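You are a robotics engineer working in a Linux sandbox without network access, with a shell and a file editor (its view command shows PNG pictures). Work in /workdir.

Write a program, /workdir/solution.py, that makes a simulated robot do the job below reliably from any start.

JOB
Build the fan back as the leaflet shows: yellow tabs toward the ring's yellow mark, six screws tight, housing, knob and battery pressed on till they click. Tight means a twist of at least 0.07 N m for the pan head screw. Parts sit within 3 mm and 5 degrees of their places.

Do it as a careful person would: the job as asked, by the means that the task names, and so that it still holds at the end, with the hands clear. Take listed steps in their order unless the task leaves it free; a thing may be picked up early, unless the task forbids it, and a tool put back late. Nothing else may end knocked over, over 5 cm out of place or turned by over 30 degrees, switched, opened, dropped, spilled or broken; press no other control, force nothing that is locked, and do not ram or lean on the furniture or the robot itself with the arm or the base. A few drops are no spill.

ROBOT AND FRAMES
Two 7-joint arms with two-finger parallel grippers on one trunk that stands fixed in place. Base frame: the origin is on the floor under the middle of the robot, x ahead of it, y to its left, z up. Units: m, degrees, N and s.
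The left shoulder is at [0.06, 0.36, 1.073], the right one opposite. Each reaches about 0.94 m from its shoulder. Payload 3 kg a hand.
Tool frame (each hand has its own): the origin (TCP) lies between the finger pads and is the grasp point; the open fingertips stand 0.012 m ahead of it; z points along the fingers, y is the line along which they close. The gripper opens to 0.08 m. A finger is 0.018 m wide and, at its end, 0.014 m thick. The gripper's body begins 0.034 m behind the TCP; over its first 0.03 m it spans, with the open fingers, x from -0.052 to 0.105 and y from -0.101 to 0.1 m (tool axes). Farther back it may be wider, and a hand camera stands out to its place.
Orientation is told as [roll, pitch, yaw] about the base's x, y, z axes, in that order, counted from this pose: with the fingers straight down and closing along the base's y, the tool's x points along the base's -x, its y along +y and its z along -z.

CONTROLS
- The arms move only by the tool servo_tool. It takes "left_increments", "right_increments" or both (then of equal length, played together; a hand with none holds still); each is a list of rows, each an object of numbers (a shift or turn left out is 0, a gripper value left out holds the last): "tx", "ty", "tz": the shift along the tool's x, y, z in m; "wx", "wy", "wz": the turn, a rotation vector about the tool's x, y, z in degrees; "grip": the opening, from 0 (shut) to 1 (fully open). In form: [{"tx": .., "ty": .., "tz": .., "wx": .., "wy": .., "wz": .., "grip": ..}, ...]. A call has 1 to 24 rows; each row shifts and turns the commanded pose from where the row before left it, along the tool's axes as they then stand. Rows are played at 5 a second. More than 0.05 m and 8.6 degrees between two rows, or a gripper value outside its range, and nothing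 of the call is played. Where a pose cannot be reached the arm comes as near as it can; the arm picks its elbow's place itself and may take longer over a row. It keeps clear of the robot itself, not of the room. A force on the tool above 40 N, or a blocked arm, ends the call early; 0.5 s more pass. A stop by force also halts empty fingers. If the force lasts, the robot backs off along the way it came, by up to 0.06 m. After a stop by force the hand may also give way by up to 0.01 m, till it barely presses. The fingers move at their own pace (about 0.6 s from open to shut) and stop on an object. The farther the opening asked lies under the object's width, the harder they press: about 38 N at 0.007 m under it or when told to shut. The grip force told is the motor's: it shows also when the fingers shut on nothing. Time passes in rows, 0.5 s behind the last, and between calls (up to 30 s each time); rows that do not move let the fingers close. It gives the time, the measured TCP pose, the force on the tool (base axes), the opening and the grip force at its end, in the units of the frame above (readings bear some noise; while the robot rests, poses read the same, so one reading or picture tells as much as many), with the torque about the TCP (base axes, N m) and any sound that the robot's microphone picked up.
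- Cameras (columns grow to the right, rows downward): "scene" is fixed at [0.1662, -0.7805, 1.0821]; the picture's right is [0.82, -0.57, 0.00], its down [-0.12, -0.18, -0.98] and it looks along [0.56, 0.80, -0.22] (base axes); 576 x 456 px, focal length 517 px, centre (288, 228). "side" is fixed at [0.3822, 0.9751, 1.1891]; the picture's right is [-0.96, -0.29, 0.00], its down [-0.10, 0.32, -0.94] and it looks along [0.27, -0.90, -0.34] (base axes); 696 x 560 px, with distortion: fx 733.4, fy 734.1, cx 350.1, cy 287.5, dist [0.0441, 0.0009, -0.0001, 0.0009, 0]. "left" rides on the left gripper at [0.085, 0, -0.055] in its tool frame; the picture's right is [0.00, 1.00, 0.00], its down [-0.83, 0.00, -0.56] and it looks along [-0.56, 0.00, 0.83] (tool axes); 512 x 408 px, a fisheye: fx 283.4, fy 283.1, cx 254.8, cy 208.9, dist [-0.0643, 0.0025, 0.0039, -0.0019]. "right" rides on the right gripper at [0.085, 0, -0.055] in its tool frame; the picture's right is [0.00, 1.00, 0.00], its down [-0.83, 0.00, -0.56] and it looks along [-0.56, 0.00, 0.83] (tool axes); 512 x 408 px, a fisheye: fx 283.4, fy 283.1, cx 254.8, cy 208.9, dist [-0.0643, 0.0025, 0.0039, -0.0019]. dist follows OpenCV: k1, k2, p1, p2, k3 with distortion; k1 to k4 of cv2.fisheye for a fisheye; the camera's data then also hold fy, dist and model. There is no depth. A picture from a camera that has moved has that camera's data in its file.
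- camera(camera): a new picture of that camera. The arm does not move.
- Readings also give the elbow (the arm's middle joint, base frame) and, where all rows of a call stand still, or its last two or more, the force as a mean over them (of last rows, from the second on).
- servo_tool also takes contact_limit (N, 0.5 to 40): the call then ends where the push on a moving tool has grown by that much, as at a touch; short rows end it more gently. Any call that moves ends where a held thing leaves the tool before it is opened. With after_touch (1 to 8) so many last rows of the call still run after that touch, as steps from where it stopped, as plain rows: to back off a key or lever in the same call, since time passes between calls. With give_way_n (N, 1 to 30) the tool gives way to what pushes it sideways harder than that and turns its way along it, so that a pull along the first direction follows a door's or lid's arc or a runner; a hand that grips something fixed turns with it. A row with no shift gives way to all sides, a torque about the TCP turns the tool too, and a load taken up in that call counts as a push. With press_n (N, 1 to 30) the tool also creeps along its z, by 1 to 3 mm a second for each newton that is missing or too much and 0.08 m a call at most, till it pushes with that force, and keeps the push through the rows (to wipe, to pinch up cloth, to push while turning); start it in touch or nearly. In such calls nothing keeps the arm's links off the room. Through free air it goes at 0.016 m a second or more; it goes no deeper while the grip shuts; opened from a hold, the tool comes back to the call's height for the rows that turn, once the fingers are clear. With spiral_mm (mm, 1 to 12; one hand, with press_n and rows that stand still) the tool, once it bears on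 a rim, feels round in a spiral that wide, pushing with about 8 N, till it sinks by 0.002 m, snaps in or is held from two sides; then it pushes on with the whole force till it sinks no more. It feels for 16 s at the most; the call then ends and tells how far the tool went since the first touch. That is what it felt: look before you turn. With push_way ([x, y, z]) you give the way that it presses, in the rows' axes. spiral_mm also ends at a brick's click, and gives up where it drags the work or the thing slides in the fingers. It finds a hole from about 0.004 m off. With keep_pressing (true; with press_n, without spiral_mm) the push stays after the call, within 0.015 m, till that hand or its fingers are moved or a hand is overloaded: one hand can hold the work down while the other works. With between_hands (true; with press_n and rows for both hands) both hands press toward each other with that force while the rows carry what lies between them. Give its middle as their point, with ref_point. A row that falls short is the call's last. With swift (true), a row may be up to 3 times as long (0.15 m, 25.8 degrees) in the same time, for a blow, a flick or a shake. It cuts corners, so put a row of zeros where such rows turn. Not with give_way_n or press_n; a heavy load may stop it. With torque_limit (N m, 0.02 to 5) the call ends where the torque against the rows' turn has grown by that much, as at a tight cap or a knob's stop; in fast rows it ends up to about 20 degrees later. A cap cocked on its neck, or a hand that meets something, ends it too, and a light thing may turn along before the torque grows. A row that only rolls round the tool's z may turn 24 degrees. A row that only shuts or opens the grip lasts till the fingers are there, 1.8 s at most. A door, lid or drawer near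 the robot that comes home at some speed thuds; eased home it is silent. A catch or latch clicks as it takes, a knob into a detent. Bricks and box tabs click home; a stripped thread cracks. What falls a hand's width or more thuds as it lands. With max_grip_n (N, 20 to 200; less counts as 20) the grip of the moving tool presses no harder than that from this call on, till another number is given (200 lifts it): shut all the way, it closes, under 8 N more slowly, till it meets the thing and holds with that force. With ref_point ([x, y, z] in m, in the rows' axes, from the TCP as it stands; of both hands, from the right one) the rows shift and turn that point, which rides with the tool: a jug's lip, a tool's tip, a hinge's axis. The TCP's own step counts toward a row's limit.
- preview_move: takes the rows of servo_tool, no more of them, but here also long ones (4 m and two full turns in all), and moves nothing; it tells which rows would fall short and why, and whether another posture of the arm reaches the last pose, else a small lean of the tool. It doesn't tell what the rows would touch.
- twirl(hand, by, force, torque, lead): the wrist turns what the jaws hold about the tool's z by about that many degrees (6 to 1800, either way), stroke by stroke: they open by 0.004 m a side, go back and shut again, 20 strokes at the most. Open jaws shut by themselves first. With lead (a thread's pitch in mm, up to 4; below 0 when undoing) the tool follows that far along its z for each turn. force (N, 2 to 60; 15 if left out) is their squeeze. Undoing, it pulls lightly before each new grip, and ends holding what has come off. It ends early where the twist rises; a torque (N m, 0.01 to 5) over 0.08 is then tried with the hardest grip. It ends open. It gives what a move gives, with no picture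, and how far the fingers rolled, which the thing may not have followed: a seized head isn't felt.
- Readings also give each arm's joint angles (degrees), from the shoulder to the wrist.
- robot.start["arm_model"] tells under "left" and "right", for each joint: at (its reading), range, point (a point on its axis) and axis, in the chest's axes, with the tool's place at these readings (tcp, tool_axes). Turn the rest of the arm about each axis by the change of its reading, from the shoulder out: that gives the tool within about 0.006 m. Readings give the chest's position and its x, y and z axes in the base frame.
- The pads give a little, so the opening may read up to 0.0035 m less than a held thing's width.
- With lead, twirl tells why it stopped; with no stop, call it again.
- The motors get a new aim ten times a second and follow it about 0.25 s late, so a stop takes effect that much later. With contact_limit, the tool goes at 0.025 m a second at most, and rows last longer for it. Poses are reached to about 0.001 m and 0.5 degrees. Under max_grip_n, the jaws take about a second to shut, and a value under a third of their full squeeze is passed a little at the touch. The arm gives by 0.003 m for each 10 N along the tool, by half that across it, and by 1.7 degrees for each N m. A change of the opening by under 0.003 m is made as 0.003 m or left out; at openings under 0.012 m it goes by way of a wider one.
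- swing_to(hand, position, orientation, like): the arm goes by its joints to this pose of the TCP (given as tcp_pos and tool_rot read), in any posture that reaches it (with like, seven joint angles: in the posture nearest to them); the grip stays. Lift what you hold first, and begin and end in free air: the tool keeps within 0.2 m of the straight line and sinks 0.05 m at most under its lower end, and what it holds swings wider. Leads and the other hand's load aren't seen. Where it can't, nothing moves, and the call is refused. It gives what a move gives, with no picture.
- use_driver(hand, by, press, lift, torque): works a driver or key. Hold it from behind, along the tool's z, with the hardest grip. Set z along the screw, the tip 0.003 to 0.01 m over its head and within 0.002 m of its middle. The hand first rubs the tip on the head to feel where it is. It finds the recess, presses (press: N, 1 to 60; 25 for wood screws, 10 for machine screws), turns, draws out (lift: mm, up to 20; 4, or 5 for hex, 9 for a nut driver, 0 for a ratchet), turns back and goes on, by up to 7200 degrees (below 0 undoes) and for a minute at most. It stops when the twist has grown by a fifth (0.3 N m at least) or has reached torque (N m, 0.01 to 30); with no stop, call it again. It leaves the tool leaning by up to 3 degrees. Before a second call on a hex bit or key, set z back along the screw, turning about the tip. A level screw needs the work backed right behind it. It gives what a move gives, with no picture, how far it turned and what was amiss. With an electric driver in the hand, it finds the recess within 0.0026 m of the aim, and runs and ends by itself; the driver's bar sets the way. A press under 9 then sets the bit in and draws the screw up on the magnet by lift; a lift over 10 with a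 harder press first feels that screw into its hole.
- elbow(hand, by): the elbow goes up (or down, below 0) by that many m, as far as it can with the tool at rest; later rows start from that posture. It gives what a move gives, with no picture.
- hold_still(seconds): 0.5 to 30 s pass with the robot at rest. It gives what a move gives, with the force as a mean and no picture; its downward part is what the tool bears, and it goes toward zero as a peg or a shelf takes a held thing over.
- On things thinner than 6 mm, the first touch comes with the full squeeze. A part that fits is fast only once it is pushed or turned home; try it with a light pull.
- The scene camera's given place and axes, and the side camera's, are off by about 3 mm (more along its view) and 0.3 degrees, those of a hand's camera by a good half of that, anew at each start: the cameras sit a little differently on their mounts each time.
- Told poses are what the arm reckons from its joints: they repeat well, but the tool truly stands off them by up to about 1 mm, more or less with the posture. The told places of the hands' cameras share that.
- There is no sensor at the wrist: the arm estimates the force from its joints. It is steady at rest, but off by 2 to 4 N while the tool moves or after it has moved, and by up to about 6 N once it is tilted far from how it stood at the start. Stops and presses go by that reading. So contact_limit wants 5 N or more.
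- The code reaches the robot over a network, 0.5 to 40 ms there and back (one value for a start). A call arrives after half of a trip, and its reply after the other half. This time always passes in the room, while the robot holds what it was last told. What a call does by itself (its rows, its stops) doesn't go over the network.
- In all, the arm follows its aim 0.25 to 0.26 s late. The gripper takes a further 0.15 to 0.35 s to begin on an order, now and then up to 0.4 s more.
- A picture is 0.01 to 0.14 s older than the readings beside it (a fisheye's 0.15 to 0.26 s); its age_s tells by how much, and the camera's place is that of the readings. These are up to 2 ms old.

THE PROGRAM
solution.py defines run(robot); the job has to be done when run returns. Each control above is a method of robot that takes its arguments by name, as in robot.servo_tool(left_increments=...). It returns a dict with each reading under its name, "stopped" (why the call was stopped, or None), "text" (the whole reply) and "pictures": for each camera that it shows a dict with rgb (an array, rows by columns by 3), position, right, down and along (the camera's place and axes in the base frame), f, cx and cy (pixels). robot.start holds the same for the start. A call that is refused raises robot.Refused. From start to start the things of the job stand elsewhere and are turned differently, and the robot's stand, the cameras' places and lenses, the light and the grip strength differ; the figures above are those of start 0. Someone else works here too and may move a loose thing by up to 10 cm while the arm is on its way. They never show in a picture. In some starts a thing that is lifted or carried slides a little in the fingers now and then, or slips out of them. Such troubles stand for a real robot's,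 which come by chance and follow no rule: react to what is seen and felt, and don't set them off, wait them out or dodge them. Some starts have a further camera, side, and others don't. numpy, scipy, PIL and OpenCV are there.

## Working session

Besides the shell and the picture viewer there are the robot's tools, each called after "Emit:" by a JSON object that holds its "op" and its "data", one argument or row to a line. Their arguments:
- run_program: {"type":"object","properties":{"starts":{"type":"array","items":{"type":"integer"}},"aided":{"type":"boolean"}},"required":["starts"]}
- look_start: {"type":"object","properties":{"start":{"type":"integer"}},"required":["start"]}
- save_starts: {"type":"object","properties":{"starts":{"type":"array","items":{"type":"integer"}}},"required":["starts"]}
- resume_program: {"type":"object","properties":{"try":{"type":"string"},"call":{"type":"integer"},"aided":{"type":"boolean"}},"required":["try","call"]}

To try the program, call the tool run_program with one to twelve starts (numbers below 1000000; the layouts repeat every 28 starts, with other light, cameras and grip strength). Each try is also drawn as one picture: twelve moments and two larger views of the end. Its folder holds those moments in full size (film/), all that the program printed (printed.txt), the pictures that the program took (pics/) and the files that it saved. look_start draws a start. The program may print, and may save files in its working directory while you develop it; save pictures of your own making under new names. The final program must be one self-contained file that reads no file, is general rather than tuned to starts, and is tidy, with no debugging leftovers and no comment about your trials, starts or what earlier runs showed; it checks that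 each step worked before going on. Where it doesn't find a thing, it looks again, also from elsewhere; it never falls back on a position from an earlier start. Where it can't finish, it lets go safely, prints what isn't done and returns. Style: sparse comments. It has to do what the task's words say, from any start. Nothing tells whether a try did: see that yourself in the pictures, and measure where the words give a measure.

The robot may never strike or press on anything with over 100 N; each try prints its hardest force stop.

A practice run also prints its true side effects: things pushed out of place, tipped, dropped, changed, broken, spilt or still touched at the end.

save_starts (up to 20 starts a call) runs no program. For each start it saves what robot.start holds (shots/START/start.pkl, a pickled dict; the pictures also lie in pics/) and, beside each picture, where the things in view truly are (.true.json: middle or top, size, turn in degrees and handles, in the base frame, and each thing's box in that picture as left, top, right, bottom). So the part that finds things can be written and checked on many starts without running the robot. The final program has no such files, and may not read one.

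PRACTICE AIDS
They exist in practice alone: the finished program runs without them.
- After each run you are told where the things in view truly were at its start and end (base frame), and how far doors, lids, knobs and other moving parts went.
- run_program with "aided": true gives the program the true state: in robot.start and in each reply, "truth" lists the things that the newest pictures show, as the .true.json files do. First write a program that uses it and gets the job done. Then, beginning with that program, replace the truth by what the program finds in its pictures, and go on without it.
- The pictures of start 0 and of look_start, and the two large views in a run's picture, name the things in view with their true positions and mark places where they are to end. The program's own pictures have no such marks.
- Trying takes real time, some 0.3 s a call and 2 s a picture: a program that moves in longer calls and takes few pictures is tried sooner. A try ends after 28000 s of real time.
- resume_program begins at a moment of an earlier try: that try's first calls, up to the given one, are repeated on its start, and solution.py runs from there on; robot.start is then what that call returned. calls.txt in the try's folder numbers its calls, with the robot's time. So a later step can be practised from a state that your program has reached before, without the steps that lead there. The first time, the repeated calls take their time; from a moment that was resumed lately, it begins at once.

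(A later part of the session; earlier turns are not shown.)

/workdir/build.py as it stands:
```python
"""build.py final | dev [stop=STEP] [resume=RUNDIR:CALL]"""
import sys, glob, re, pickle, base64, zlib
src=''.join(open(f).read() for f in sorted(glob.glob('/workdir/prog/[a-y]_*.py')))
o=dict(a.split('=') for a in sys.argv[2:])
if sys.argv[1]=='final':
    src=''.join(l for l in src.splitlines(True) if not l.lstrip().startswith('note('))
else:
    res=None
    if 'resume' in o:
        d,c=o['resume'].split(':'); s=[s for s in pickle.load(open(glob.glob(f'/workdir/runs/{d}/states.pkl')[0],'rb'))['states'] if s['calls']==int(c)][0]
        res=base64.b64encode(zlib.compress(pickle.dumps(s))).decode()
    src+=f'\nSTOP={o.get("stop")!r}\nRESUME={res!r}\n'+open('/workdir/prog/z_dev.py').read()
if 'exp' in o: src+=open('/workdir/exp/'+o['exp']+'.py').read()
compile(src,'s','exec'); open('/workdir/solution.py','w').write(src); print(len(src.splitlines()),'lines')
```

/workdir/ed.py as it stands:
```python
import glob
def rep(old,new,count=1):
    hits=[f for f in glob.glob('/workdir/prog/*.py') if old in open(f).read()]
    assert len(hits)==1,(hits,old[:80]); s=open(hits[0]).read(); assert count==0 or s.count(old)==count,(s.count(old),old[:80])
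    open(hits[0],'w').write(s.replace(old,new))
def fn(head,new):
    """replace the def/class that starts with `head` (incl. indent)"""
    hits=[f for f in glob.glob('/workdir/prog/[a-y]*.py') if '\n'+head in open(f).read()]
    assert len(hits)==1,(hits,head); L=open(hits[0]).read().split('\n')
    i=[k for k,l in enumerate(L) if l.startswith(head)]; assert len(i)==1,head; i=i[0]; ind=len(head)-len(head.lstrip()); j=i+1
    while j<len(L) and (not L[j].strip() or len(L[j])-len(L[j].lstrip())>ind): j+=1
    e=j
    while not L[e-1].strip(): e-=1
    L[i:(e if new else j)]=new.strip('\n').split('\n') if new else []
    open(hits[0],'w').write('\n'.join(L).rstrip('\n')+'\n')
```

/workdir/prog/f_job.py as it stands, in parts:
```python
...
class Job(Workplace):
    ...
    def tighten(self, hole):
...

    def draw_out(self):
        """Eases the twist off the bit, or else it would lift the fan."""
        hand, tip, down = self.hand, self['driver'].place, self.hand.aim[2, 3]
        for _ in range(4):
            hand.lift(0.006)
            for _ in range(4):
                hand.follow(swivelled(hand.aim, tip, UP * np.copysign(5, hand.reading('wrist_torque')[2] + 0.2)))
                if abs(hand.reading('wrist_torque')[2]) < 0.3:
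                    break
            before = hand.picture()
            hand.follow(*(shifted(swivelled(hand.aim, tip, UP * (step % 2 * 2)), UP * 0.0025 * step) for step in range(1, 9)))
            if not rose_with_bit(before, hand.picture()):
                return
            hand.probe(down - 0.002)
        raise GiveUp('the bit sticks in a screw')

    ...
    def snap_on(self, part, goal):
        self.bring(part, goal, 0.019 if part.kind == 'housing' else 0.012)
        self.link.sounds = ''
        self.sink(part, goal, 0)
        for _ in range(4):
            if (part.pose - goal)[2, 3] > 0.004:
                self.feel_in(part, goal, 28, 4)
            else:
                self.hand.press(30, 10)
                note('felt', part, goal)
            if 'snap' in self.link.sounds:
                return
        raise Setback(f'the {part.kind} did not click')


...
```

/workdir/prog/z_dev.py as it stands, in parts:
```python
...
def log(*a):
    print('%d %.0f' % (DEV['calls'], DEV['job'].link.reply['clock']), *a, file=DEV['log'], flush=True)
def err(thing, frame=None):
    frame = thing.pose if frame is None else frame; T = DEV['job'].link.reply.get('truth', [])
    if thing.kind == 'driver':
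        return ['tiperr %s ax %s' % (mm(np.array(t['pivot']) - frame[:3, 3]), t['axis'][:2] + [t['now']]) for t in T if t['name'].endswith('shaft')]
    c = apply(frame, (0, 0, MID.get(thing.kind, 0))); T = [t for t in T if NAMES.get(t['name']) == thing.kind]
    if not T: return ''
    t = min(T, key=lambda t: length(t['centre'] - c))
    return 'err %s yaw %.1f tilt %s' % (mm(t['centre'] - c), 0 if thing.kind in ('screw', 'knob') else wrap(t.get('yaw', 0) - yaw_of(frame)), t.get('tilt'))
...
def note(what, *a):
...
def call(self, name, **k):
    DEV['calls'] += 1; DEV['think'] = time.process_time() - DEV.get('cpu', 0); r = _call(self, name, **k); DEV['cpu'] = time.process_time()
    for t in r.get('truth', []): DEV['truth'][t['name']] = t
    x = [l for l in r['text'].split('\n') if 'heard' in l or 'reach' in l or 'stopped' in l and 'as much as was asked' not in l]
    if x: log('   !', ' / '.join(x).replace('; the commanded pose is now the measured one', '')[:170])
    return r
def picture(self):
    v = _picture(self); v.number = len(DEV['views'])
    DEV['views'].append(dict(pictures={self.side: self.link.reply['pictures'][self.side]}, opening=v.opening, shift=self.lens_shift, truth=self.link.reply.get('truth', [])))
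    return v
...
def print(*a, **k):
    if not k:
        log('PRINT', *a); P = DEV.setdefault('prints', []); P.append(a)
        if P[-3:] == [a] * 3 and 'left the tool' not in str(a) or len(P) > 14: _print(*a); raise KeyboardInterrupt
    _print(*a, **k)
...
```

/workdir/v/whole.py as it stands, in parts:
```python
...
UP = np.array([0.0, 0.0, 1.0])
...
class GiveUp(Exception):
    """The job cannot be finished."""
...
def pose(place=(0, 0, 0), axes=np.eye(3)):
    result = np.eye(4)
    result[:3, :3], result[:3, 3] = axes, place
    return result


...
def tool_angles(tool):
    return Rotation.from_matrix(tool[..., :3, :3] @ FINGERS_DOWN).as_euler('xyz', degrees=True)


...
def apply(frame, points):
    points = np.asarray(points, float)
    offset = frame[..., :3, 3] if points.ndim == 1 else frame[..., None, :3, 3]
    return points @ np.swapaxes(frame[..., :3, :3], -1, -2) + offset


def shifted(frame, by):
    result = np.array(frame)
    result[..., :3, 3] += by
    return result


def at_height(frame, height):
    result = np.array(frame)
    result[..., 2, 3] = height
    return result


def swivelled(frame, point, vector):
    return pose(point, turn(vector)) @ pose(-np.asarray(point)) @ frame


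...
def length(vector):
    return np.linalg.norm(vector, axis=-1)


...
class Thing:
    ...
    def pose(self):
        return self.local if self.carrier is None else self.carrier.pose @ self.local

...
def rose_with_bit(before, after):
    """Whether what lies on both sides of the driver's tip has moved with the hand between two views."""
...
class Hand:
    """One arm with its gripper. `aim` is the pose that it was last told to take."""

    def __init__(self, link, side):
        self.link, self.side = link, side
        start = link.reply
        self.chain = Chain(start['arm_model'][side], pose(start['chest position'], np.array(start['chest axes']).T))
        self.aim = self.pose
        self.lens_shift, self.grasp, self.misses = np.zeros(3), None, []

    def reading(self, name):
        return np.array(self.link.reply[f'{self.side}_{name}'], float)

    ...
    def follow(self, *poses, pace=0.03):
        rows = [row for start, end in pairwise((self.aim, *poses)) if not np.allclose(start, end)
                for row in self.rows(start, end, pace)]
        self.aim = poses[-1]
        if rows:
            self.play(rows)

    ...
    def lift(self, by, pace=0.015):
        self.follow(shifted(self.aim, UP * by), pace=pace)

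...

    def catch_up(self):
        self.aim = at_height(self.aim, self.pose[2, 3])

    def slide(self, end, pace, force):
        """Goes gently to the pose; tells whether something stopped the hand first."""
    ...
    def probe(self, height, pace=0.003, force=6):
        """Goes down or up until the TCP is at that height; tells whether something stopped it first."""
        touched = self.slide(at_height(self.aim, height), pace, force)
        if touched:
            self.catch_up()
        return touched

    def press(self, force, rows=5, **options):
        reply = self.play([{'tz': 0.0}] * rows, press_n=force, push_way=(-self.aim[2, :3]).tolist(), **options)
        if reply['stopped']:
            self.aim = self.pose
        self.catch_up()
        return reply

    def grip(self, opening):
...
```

```bash
cd /workdir && grep " T \|PRINT\|error\|likeness" runs/046_start179/log.txt | sed -E 's/^[0-9]+ [0-9]+ T //; s/hand //; s/Tz //; s/\.0 / /; s/ -2550.6\]//; s/\[-90.0\] //' | tr '\n' ';' | cut -c1-2600
```

```text
click -152 1.2 0.76  -2499.2];step -152 1.1 0.75  -2499.2];step -149 5.0 0.07  -2499.2];step -148 4.9 0.03  -2499.2];643 876   likeness -0.06 0.61;again -147 4.9 0.17  -2499.2];on -147 4.0 0.13  -2499.2];on -147 3.1 0.16  -2499.2];on -146 2.0 0.13  -2499.2];on -146 1.1 0.14  -2499.2];on -146 -0.0 0.19  -2499.2];on -146 -0.9 0.17  -2499.2];on -146 -2.0 0.11  -2499.2];on -146 -2.9 0.11  -2499.2];on -146 -4.0 0.11  -2499.2];on -146 -5.0 0.19  -2499.2];on -146 -5.9 0.20  -2499.2];on -146 -6.9 0.17  -2499.2];on -146 -8.0 0.17  -2499.2];on -146 -9.0 0.20  -2499.2];on -146 -10.0 0.19  -2499.2];on -146 -11.0 0.21  -2499.2];on -146 -12.0 0.14  -2499.2];on -146 -12.9 0.22  -2499.2];on -146 -14.1 0.12  -2499.2];on -146 -14.9 0.06  -2499.2];on -146 -16.0 0.06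  -2499.2];on -146 -17.0 0.04  -2499.2];on -145 -18.0 0.04  -2499.2];on -145 -19.0 0.05  -2499.2];on -145 -19.9 0.02  -2499.2];on -145 -20.9 0.03  -2499.2];on -145 -21.8 0.06  -2499.2];on -145 -23.0 0.07  -2499.2];on -145 -23.9 0.02  -2499.2];on -145 -24.9 0.05  -2499.2];back -145 -23.9 0.09  -2499.2];back -145 -23.1 0.12  -2499.2];back -145 -22.1 0.13  -2499.2];back -145 -21.1 0.16  -2499.2];back -145 -20.1 0.09  -2499.2];back -145 -19.1 0.05  -2499.2];back -145 -18.2 0.00  -2499.2];back -145 -17.2 0.00  -2499.2];back -145 -16.0 -0.02  -2499.2];back -145 -15.0 0.03  -2499.2];back -145 -14.1 -0.02  -2499.2];back -145 -13.0 0.02  -2499.2];back -145 -12.1 0.07  -2499.2];back -145 -11.0 -0.03  -2499.2];back -145 -10.1 -0.05  -2499.2];back -145 -9.1 0.00  -2499.2];back -145 -8.1 0.03  -2499.2];back -145 -7.1 0.05  -2499.2];back -145 -6.1 0.04  -2499.2];back -145 -5.2 -0.01  -2499.2];back -145 -4.1 -0.03  -2499.2];back -145 -3.1 -0.07  -2499.2];back -145 -2.0 -0.05  -2499.2];back -145 -1.1 -0.07  -2499.2];back -145 -0.1 -0.06  -2499.2];back -145 0.9 -0.03  -2499.2];back -145 1.9 -0.02  -2499.2];on -145 0.2 -0.04  -2499.2];on -145 -1.9 -0.03  -2499.2];on -145 -3.7 -0.06  -2499.2];on -145 -6.1 -0.14  -2499.2];on -145 -8.0 -0.15  -2499.2];on -145 -9.9 -0.17  -2499.2];on -145 -11.8 -0.19  -2499.2];on -145 -13.7 -0.14  -2499.2];on -145 -16.1 -0.13  -2499.2];on -145 -17.9 -0.06  -2499.2];on -145 -19.8 -0.09  -2499.2];on -145 -21.9 0.02  -2499.2];on -145 -23.8 0.04  -2499.2];on -145 -25.7 0.04  -2499.2];on -145 -28.0 0.01  -2499.2];on -145 -29.9 0.10  -2499.2];on -145 -31.8 0.02  -2499.2];on -145 -33.7 0.04  -2499.2];on -145 -35.7 0.10  -2499.2];on -145 -38.1 0.05  -2499.2];on -145 -39.7 0.05  -2499.2];on -145 -41.7 0.01  -2499.2];on -145 -44.0 -0.01  -2499.2];on -145 -46.0 0.06  -2499.2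];on -145 -46.0 0.05  -2499.2];on -14
```

```bash
cd /workdir && python3 - <<'E'
import glob,re,collections
C=collections.defaultdict(list)
for f in sorted(glob.glob('runs/044_*/log.txt')):
    d=None
    for l in open(f):
        if ' driven ' in l: d=int(l.split()[0]); t=re.findall(r'\[(.*?)\]',l)[2].split(',')[2]
        if 'likeness' in l and d: C[int(l.split()[0])-d-6].append((f[14:17],float(t))); d=None
for k,v in C.items(): print(k,len(v),v if len(v)<12 else sorted(t for _,t in v))
E
cat > exp/tight.py <<'E'

def build(self):
    guard, driver = self['guard'], self['driver']
    def tell(tag):
        T = [t for t in self.link.reply['truth'] if t['name'] == 'pan head screw']; G = [t['yaw'] for t in self.link.reply['truth'] if 'guard' in t['name']]
        t = min(T, key=lambda t: length(t['centre'] - apply(guard.pose, hole)))
        log('T', tag, t['yaw'], G, 'hand %.1f' % tool_angles(self.hand.pose)[2], 'Tz %.2f' % self.hand.reading('wrist_torque')[2], err(driver)[0].split(',')[-1] if tag in ('click', 'again') else '')
    def draw(J):
        hand = J.hand; tip = driver.place
        tell('click'); hand.lift(.006)
        for n in range(back // 2):
            hand.follow(swivelled(hand.aim, tip, UP * 2)); tell('b')
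        if back == 0:
            for n in range(4): J.link.call('hold_still', seconds=10); tell('h')
        else:
            hand.follow(swivelled(hand.aim, tip, -UP * 2)); tell('f')
        hand.follow(*(shifted(swivelled(hand.aim, tip, UP * (step % 2 * 2)), UP * 0.0025 * step) for step in range(1, 9))); tell('out')
        log('T', [t['centre'] for t in self.link.reply['truth'] if 'guard' in t['name']])
        for n in range(3): J.link.call('hold_still', seconds=20); tell('w')
    Job.draw_out = draw
    for hole, back in zip(sorted(self.seated), (30, 16, 12)):
        self.tighten(hole)
Job.build = build
E
python3 build.py dev exp=tight resume=044_start179:600
```

```text
2 4 [('171', 0.99), ('171', 0.83), ('188', 0.34), ('195', 0.4)]
1 60 [0.19, 0.25, 0.29, 0.3, 0.32, 0.36, 0.41, 0.42, 0.42, 0.43, 0.43, 0.5, 0.52, 0.53, 0.53, 0.54, 0.55, 0.56, 0.56, 0.58, 0.59, 0.59, 0.6, 0.6, 0.6, 0.62, 0.62, 0.65, 0.65, 0.65, 0.66, 0.66, 0.66, 0.67, 0.68, 0.68, 0.68, 0.69, 0.7, 0.7, 0.7, 0.71, 0.71, 0.71, 0.73, 0.73, 0.73, 0.75, 0.76, 0.76, 0.8, 0.81, 0.81, 0.83, 0.84, 0.85, 0.88, 0.89, 0.98, 0.99]
3 2 [('171', 0.95), ('188', 0.28)]
4 2 [('190', 0.34), ('195', 0.66)]
2300 lines
```

Emit:
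{"op": "resume_program", "data": {
  "try": "044_start179",
  "call": 600,
  "aided": true
}}

```text
start 179: the program ran to its end; ended at 1172 s after 147 calls; force stops 0; side effects: none; picture: runs/047_start179/film.png
truly, at the start (base frame, m): domed wire guard middle [0.689, 0.539, 0.787], turned -43.0 degrees; short carry handle middle [0.765, -0.076, 0.773], turned -93.0 degrees; pan head screw middle [0.756, -0.022, 0.753], turned -42.0 degrees; pan head screw middle [0.465, -0.039, 0.754], turned 10.0 degrees; pan head screw middle [0.558, -0.13, 0.754], turned -160.0 degrees; pan head screw middle [0.55, -0.092, 0.754], turned 9.0 degrees; pan head screw middle [0.662, -0.16, 0.754], turned 174.0 degrees; pan head screw middle [0.607, -0.191, 0.754], turned 80.0 degrees; control housing middle [0.692, -0.251, 0.766], turned -98.0 degrees; ribbed speed knob middle [0.69, -0.354, 0.758], turned -128.0 degrees; small battery middle [0.514, -0.209, 0.772], turned -24.0 degrees; cross screwdriver middle [0.78, -0.266, 0.851], turned -90.0 degrees; electric cross screwdriver middle [0.779, -0.183, 0.909], turned -90.0 degrees; way bar (green end pushed in: it drives in; red: o middle [0.774, -0.183, 0.858], slid to 0.005 (shut -0.005, open 0.005); rim ring middle [0.655, 0.15, 0.778], turned -90.0 degrees; electric cross screwdriver shaft middle [0.78, -0.183, 0.805], turned to -0.0 degrees (shut 0.0, open 360.0)
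truly, at the end (base frame, m): domed wire guard middle [0.654, 0.149, 0.822], turned -90.0 degrees; short carry handle middle [0.765, -0.076, 0.773], turned -93.0 degrees; pan head screw middle [0.561, 0.058, 0.788], turned 53.0 degrees; pan head screw middle [0.64, -0.085, 0.771], turned -145.0 degrees; pan head screw middle [0.562, 0.242, 0.788], turned -128.0 degrees; control housing middle [0.692, -0.251, 0.766], turned -98.0 degrees; ribbed speed knob middle [0.69, -0.354, 0.758], turned -128.0 degrees; small battery middle [0.514, -0.209, 0.772], turned -24.0 degrees
truly, parts that move: way bar (green end pushed in: it drives in; red: o slides from -5 (shut) to 5 (open) mm: 5 at the start, 5 to 5 on the way, 5 at the end; electric cross screwdriver shaft turns from 0 (shut) to 360 (open) degrees: -0 at the start, -7641.5 to -0 on the way, -7641.5 at the end
```

```bash
cd /workdir && grep " T \|PRINT\|error\|heard" runs/047_start179/log.txt | sed -E 's/^[0-9]+ [0-9]+ T //; s/hand //; s/Tz //; s/\.0 / /; s/\[-90.0\] //; s/ +$//' | tr '\n' ';' | cut -c1-2600
```

```text
636 870    ! heard: click;click -144 1.3 0.78  -2491.6];b -143 2.5 0.39;b -142 4.3 0.23;b -140 5.8 0.12;b -140 7.9 0.04;b -139 9.9 0.07;b -139 11.9 0.06;b -139 13.9 0.04;b -138 16.1 0.04;b -138 18.0 0.07;b -138 19.6 -0.05;b -136 21.2 -0.11;b -134 23.3 -0.14;b -132 25.3 -0.11;b -130 27.1 -0.08;b -128 29.1 0.02;f -128 27.8 0.33;out -128 27.8 0.18;[[0.654, 0.149, 0.822]];w -128 27.8 0.19;w -128 27.8 0.17;w -128 27.8 0.17;676 971    ! heard: click;click 46 31.3 0.92  -5031.8];b 47 32.5 0.55;b 48 34.1 0.44;b 50 35.9 0.34;b 50 37.6 0.29;b 51 39.7 0.26;b 51 41.7 0.23;b 52 43.9 0.27;b 52 45.7 0.19;f 52 44.0 0.26;out 52 43.9 0.12;[[0.654, 0.149, 0.822]];w 52 43.9 0.14;w 52 43.9 0.13;w 52 43.9 0.14;718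 1076    ! heard: click;click 37 46.3 0.81  -7575.4];b 38 47.6 0.51;b 40 49.0 0.35;b 41 51.0 0.12;b 42 52.8 0.11;b 42 54.5 0.21;b 43 57.0 0.14;f 43 55.1 0.10;out 43 54.9 0.12;[[0.654, 0.149, 0.822]];w 43 54.9 0.11;w 43 54.9 0.15;w 43 54.9 0.13;
```

```bash
cd /workdir && grep -l "likeness 0.71" runs/044_*/log.txt; grep -h -A1 "heard: snap" runs/044_*/log.txt | grep -v "heard\|--" | awk '{print $3,$6,$10}' | tr '\n' ' '; grep -h -A1 "heard: snap$" runs/044_*/log.txt | grep -c felt
```

```text
runs/044_start175/log.txt
felt -0.6] 29.0] felt 0.1] 28.0] felt -0.5] -0.0] felt -0.4] 30.0] felt -3.3] 30.0] felt -0.6] 4.0] felt -1.1] 0.0] felt 0.0] 2.0] felt -0.1] 1.0] felt -0.6] 2.0] felt -0.5] 2.0] felt -0.4] 30.0] felt -0.4] 30.0] felt -1.0] 30.0] felt -0.5] 29.0] felt -1.4] 2.0] felt 0.2] 29.0] felt 0.0] 29.0] felt -0.8] 27.0] felt -1.6] 30.0] felt -0.1] 0.0] felt -0.3] 28.0] felt 0.0] 30.0] felt -1.0] 2.0] felt -0.6] 3.0] felt -1.1] 30.0] felt -0.1] 1.0] felt -0.6] 24.0] felt 0.5] 30.0] felt -0.6] 29.0] felt -0.1] 30.0] felt -0.6] 30.0] felt -0.6] 29.0] 21
```

```bash
cd /workdir && export OMP_NUM_THREADS=1 OPENBLAS_NUM_THREADS=1 && grep -B2 -A2 "likeness 0.71" runs/044_start175/log.txt | cut -c1-130; diff -rq prog keep/prog_045; python3 - <<'E'
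from ed import *
fn('    def draw_out(self', '''
    def draw_out(self):
        """Turns the bit back to the middle of its play before lifting it, or else it would take the fan along."""
        hand, tip, down = self.hand, self['driver'].place, self.hand.pose[2, 3]
        for _ in range(4):
            hand.lift(0.006)
            hand.follow(swivelled(hand.aim, tip, UP * 10))
            before = hand.picture()
            hand.follow(*(shifted(swivelled(hand.aim, tip, UP * (step % 2 * 2)), UP * 0.0025 * step) for step in range(1, 9)))
            if not rose_with_bit(before, hand.picture()):
                return
            hand.probe(down - 0.002)
            hand.press(14)
        raise GiveUp('the bit sticks in a screw')
''')
rep("""        if reply['stopped']:
            self.aim = self.pose
        self.catch_up()
        return reply
""", """        self.aim = self.pose if reply['stopped'] else at_height(self.aim, self.pose[2, 3] - force * self.GIVE)
        return reply

    def ease(self):
        self.follow(at_height(self.aim, self.pose[2, 3]), pace=0.003)
""")
rep('''    """One arm with its gripper. `aim` is the pose that it was last told to take."""
''', '''    """One arm with its gripper. `aim` is the pose that it was last told to take."""
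    GIVE = 0.0003  # m per N
''')
rep("""    def catch_up(self):
        self.aim = at_height(self.aim, self.pose[2, 3])

""", "")
rep("""        if touched:
            self.catch_up()
""", """        if touched:
            self.aim = at_height(self.aim, self.pose[2, 3])
""")
rep("""                note('felt', part, goal)
            if 'snap'""", """            self.hand.ease()
            note('felt', part, goal)
            if 'snap'""")
E
grep -n catch_up prog/*; python3 build.py dev
```

```text
825 1132    ! heard: click
825 1132   driven [1.6, 1.8, -3.0] F [-2.0, 4.0, 11.0] [-0.63, -0.14, 0.6] w 41.8 ['tiperr [-2.5, -0.1, 0.5] ax [-0.01, 0.0, -7587
832 1137   likeness 0.71 0.06
840 1144   likeness -0.06 0.82
840 1144 STEP tighten ((-0.0919, 0.0919, 0.0065),)
2275 lines
```

```bash
cd /workdir && grep -c "def ease" solution.py && tail -3 solution.py | cut -c1-100
```

```text
1
    for v in DEV['views']:
        for p in v['pictures'].values(): p['rgb'] = cv2.imencode('.jpg', np.ascontiguousarray(p['rgb
    pickle.dump(DEV['views'], open('views.pkl', 'wb'))
```

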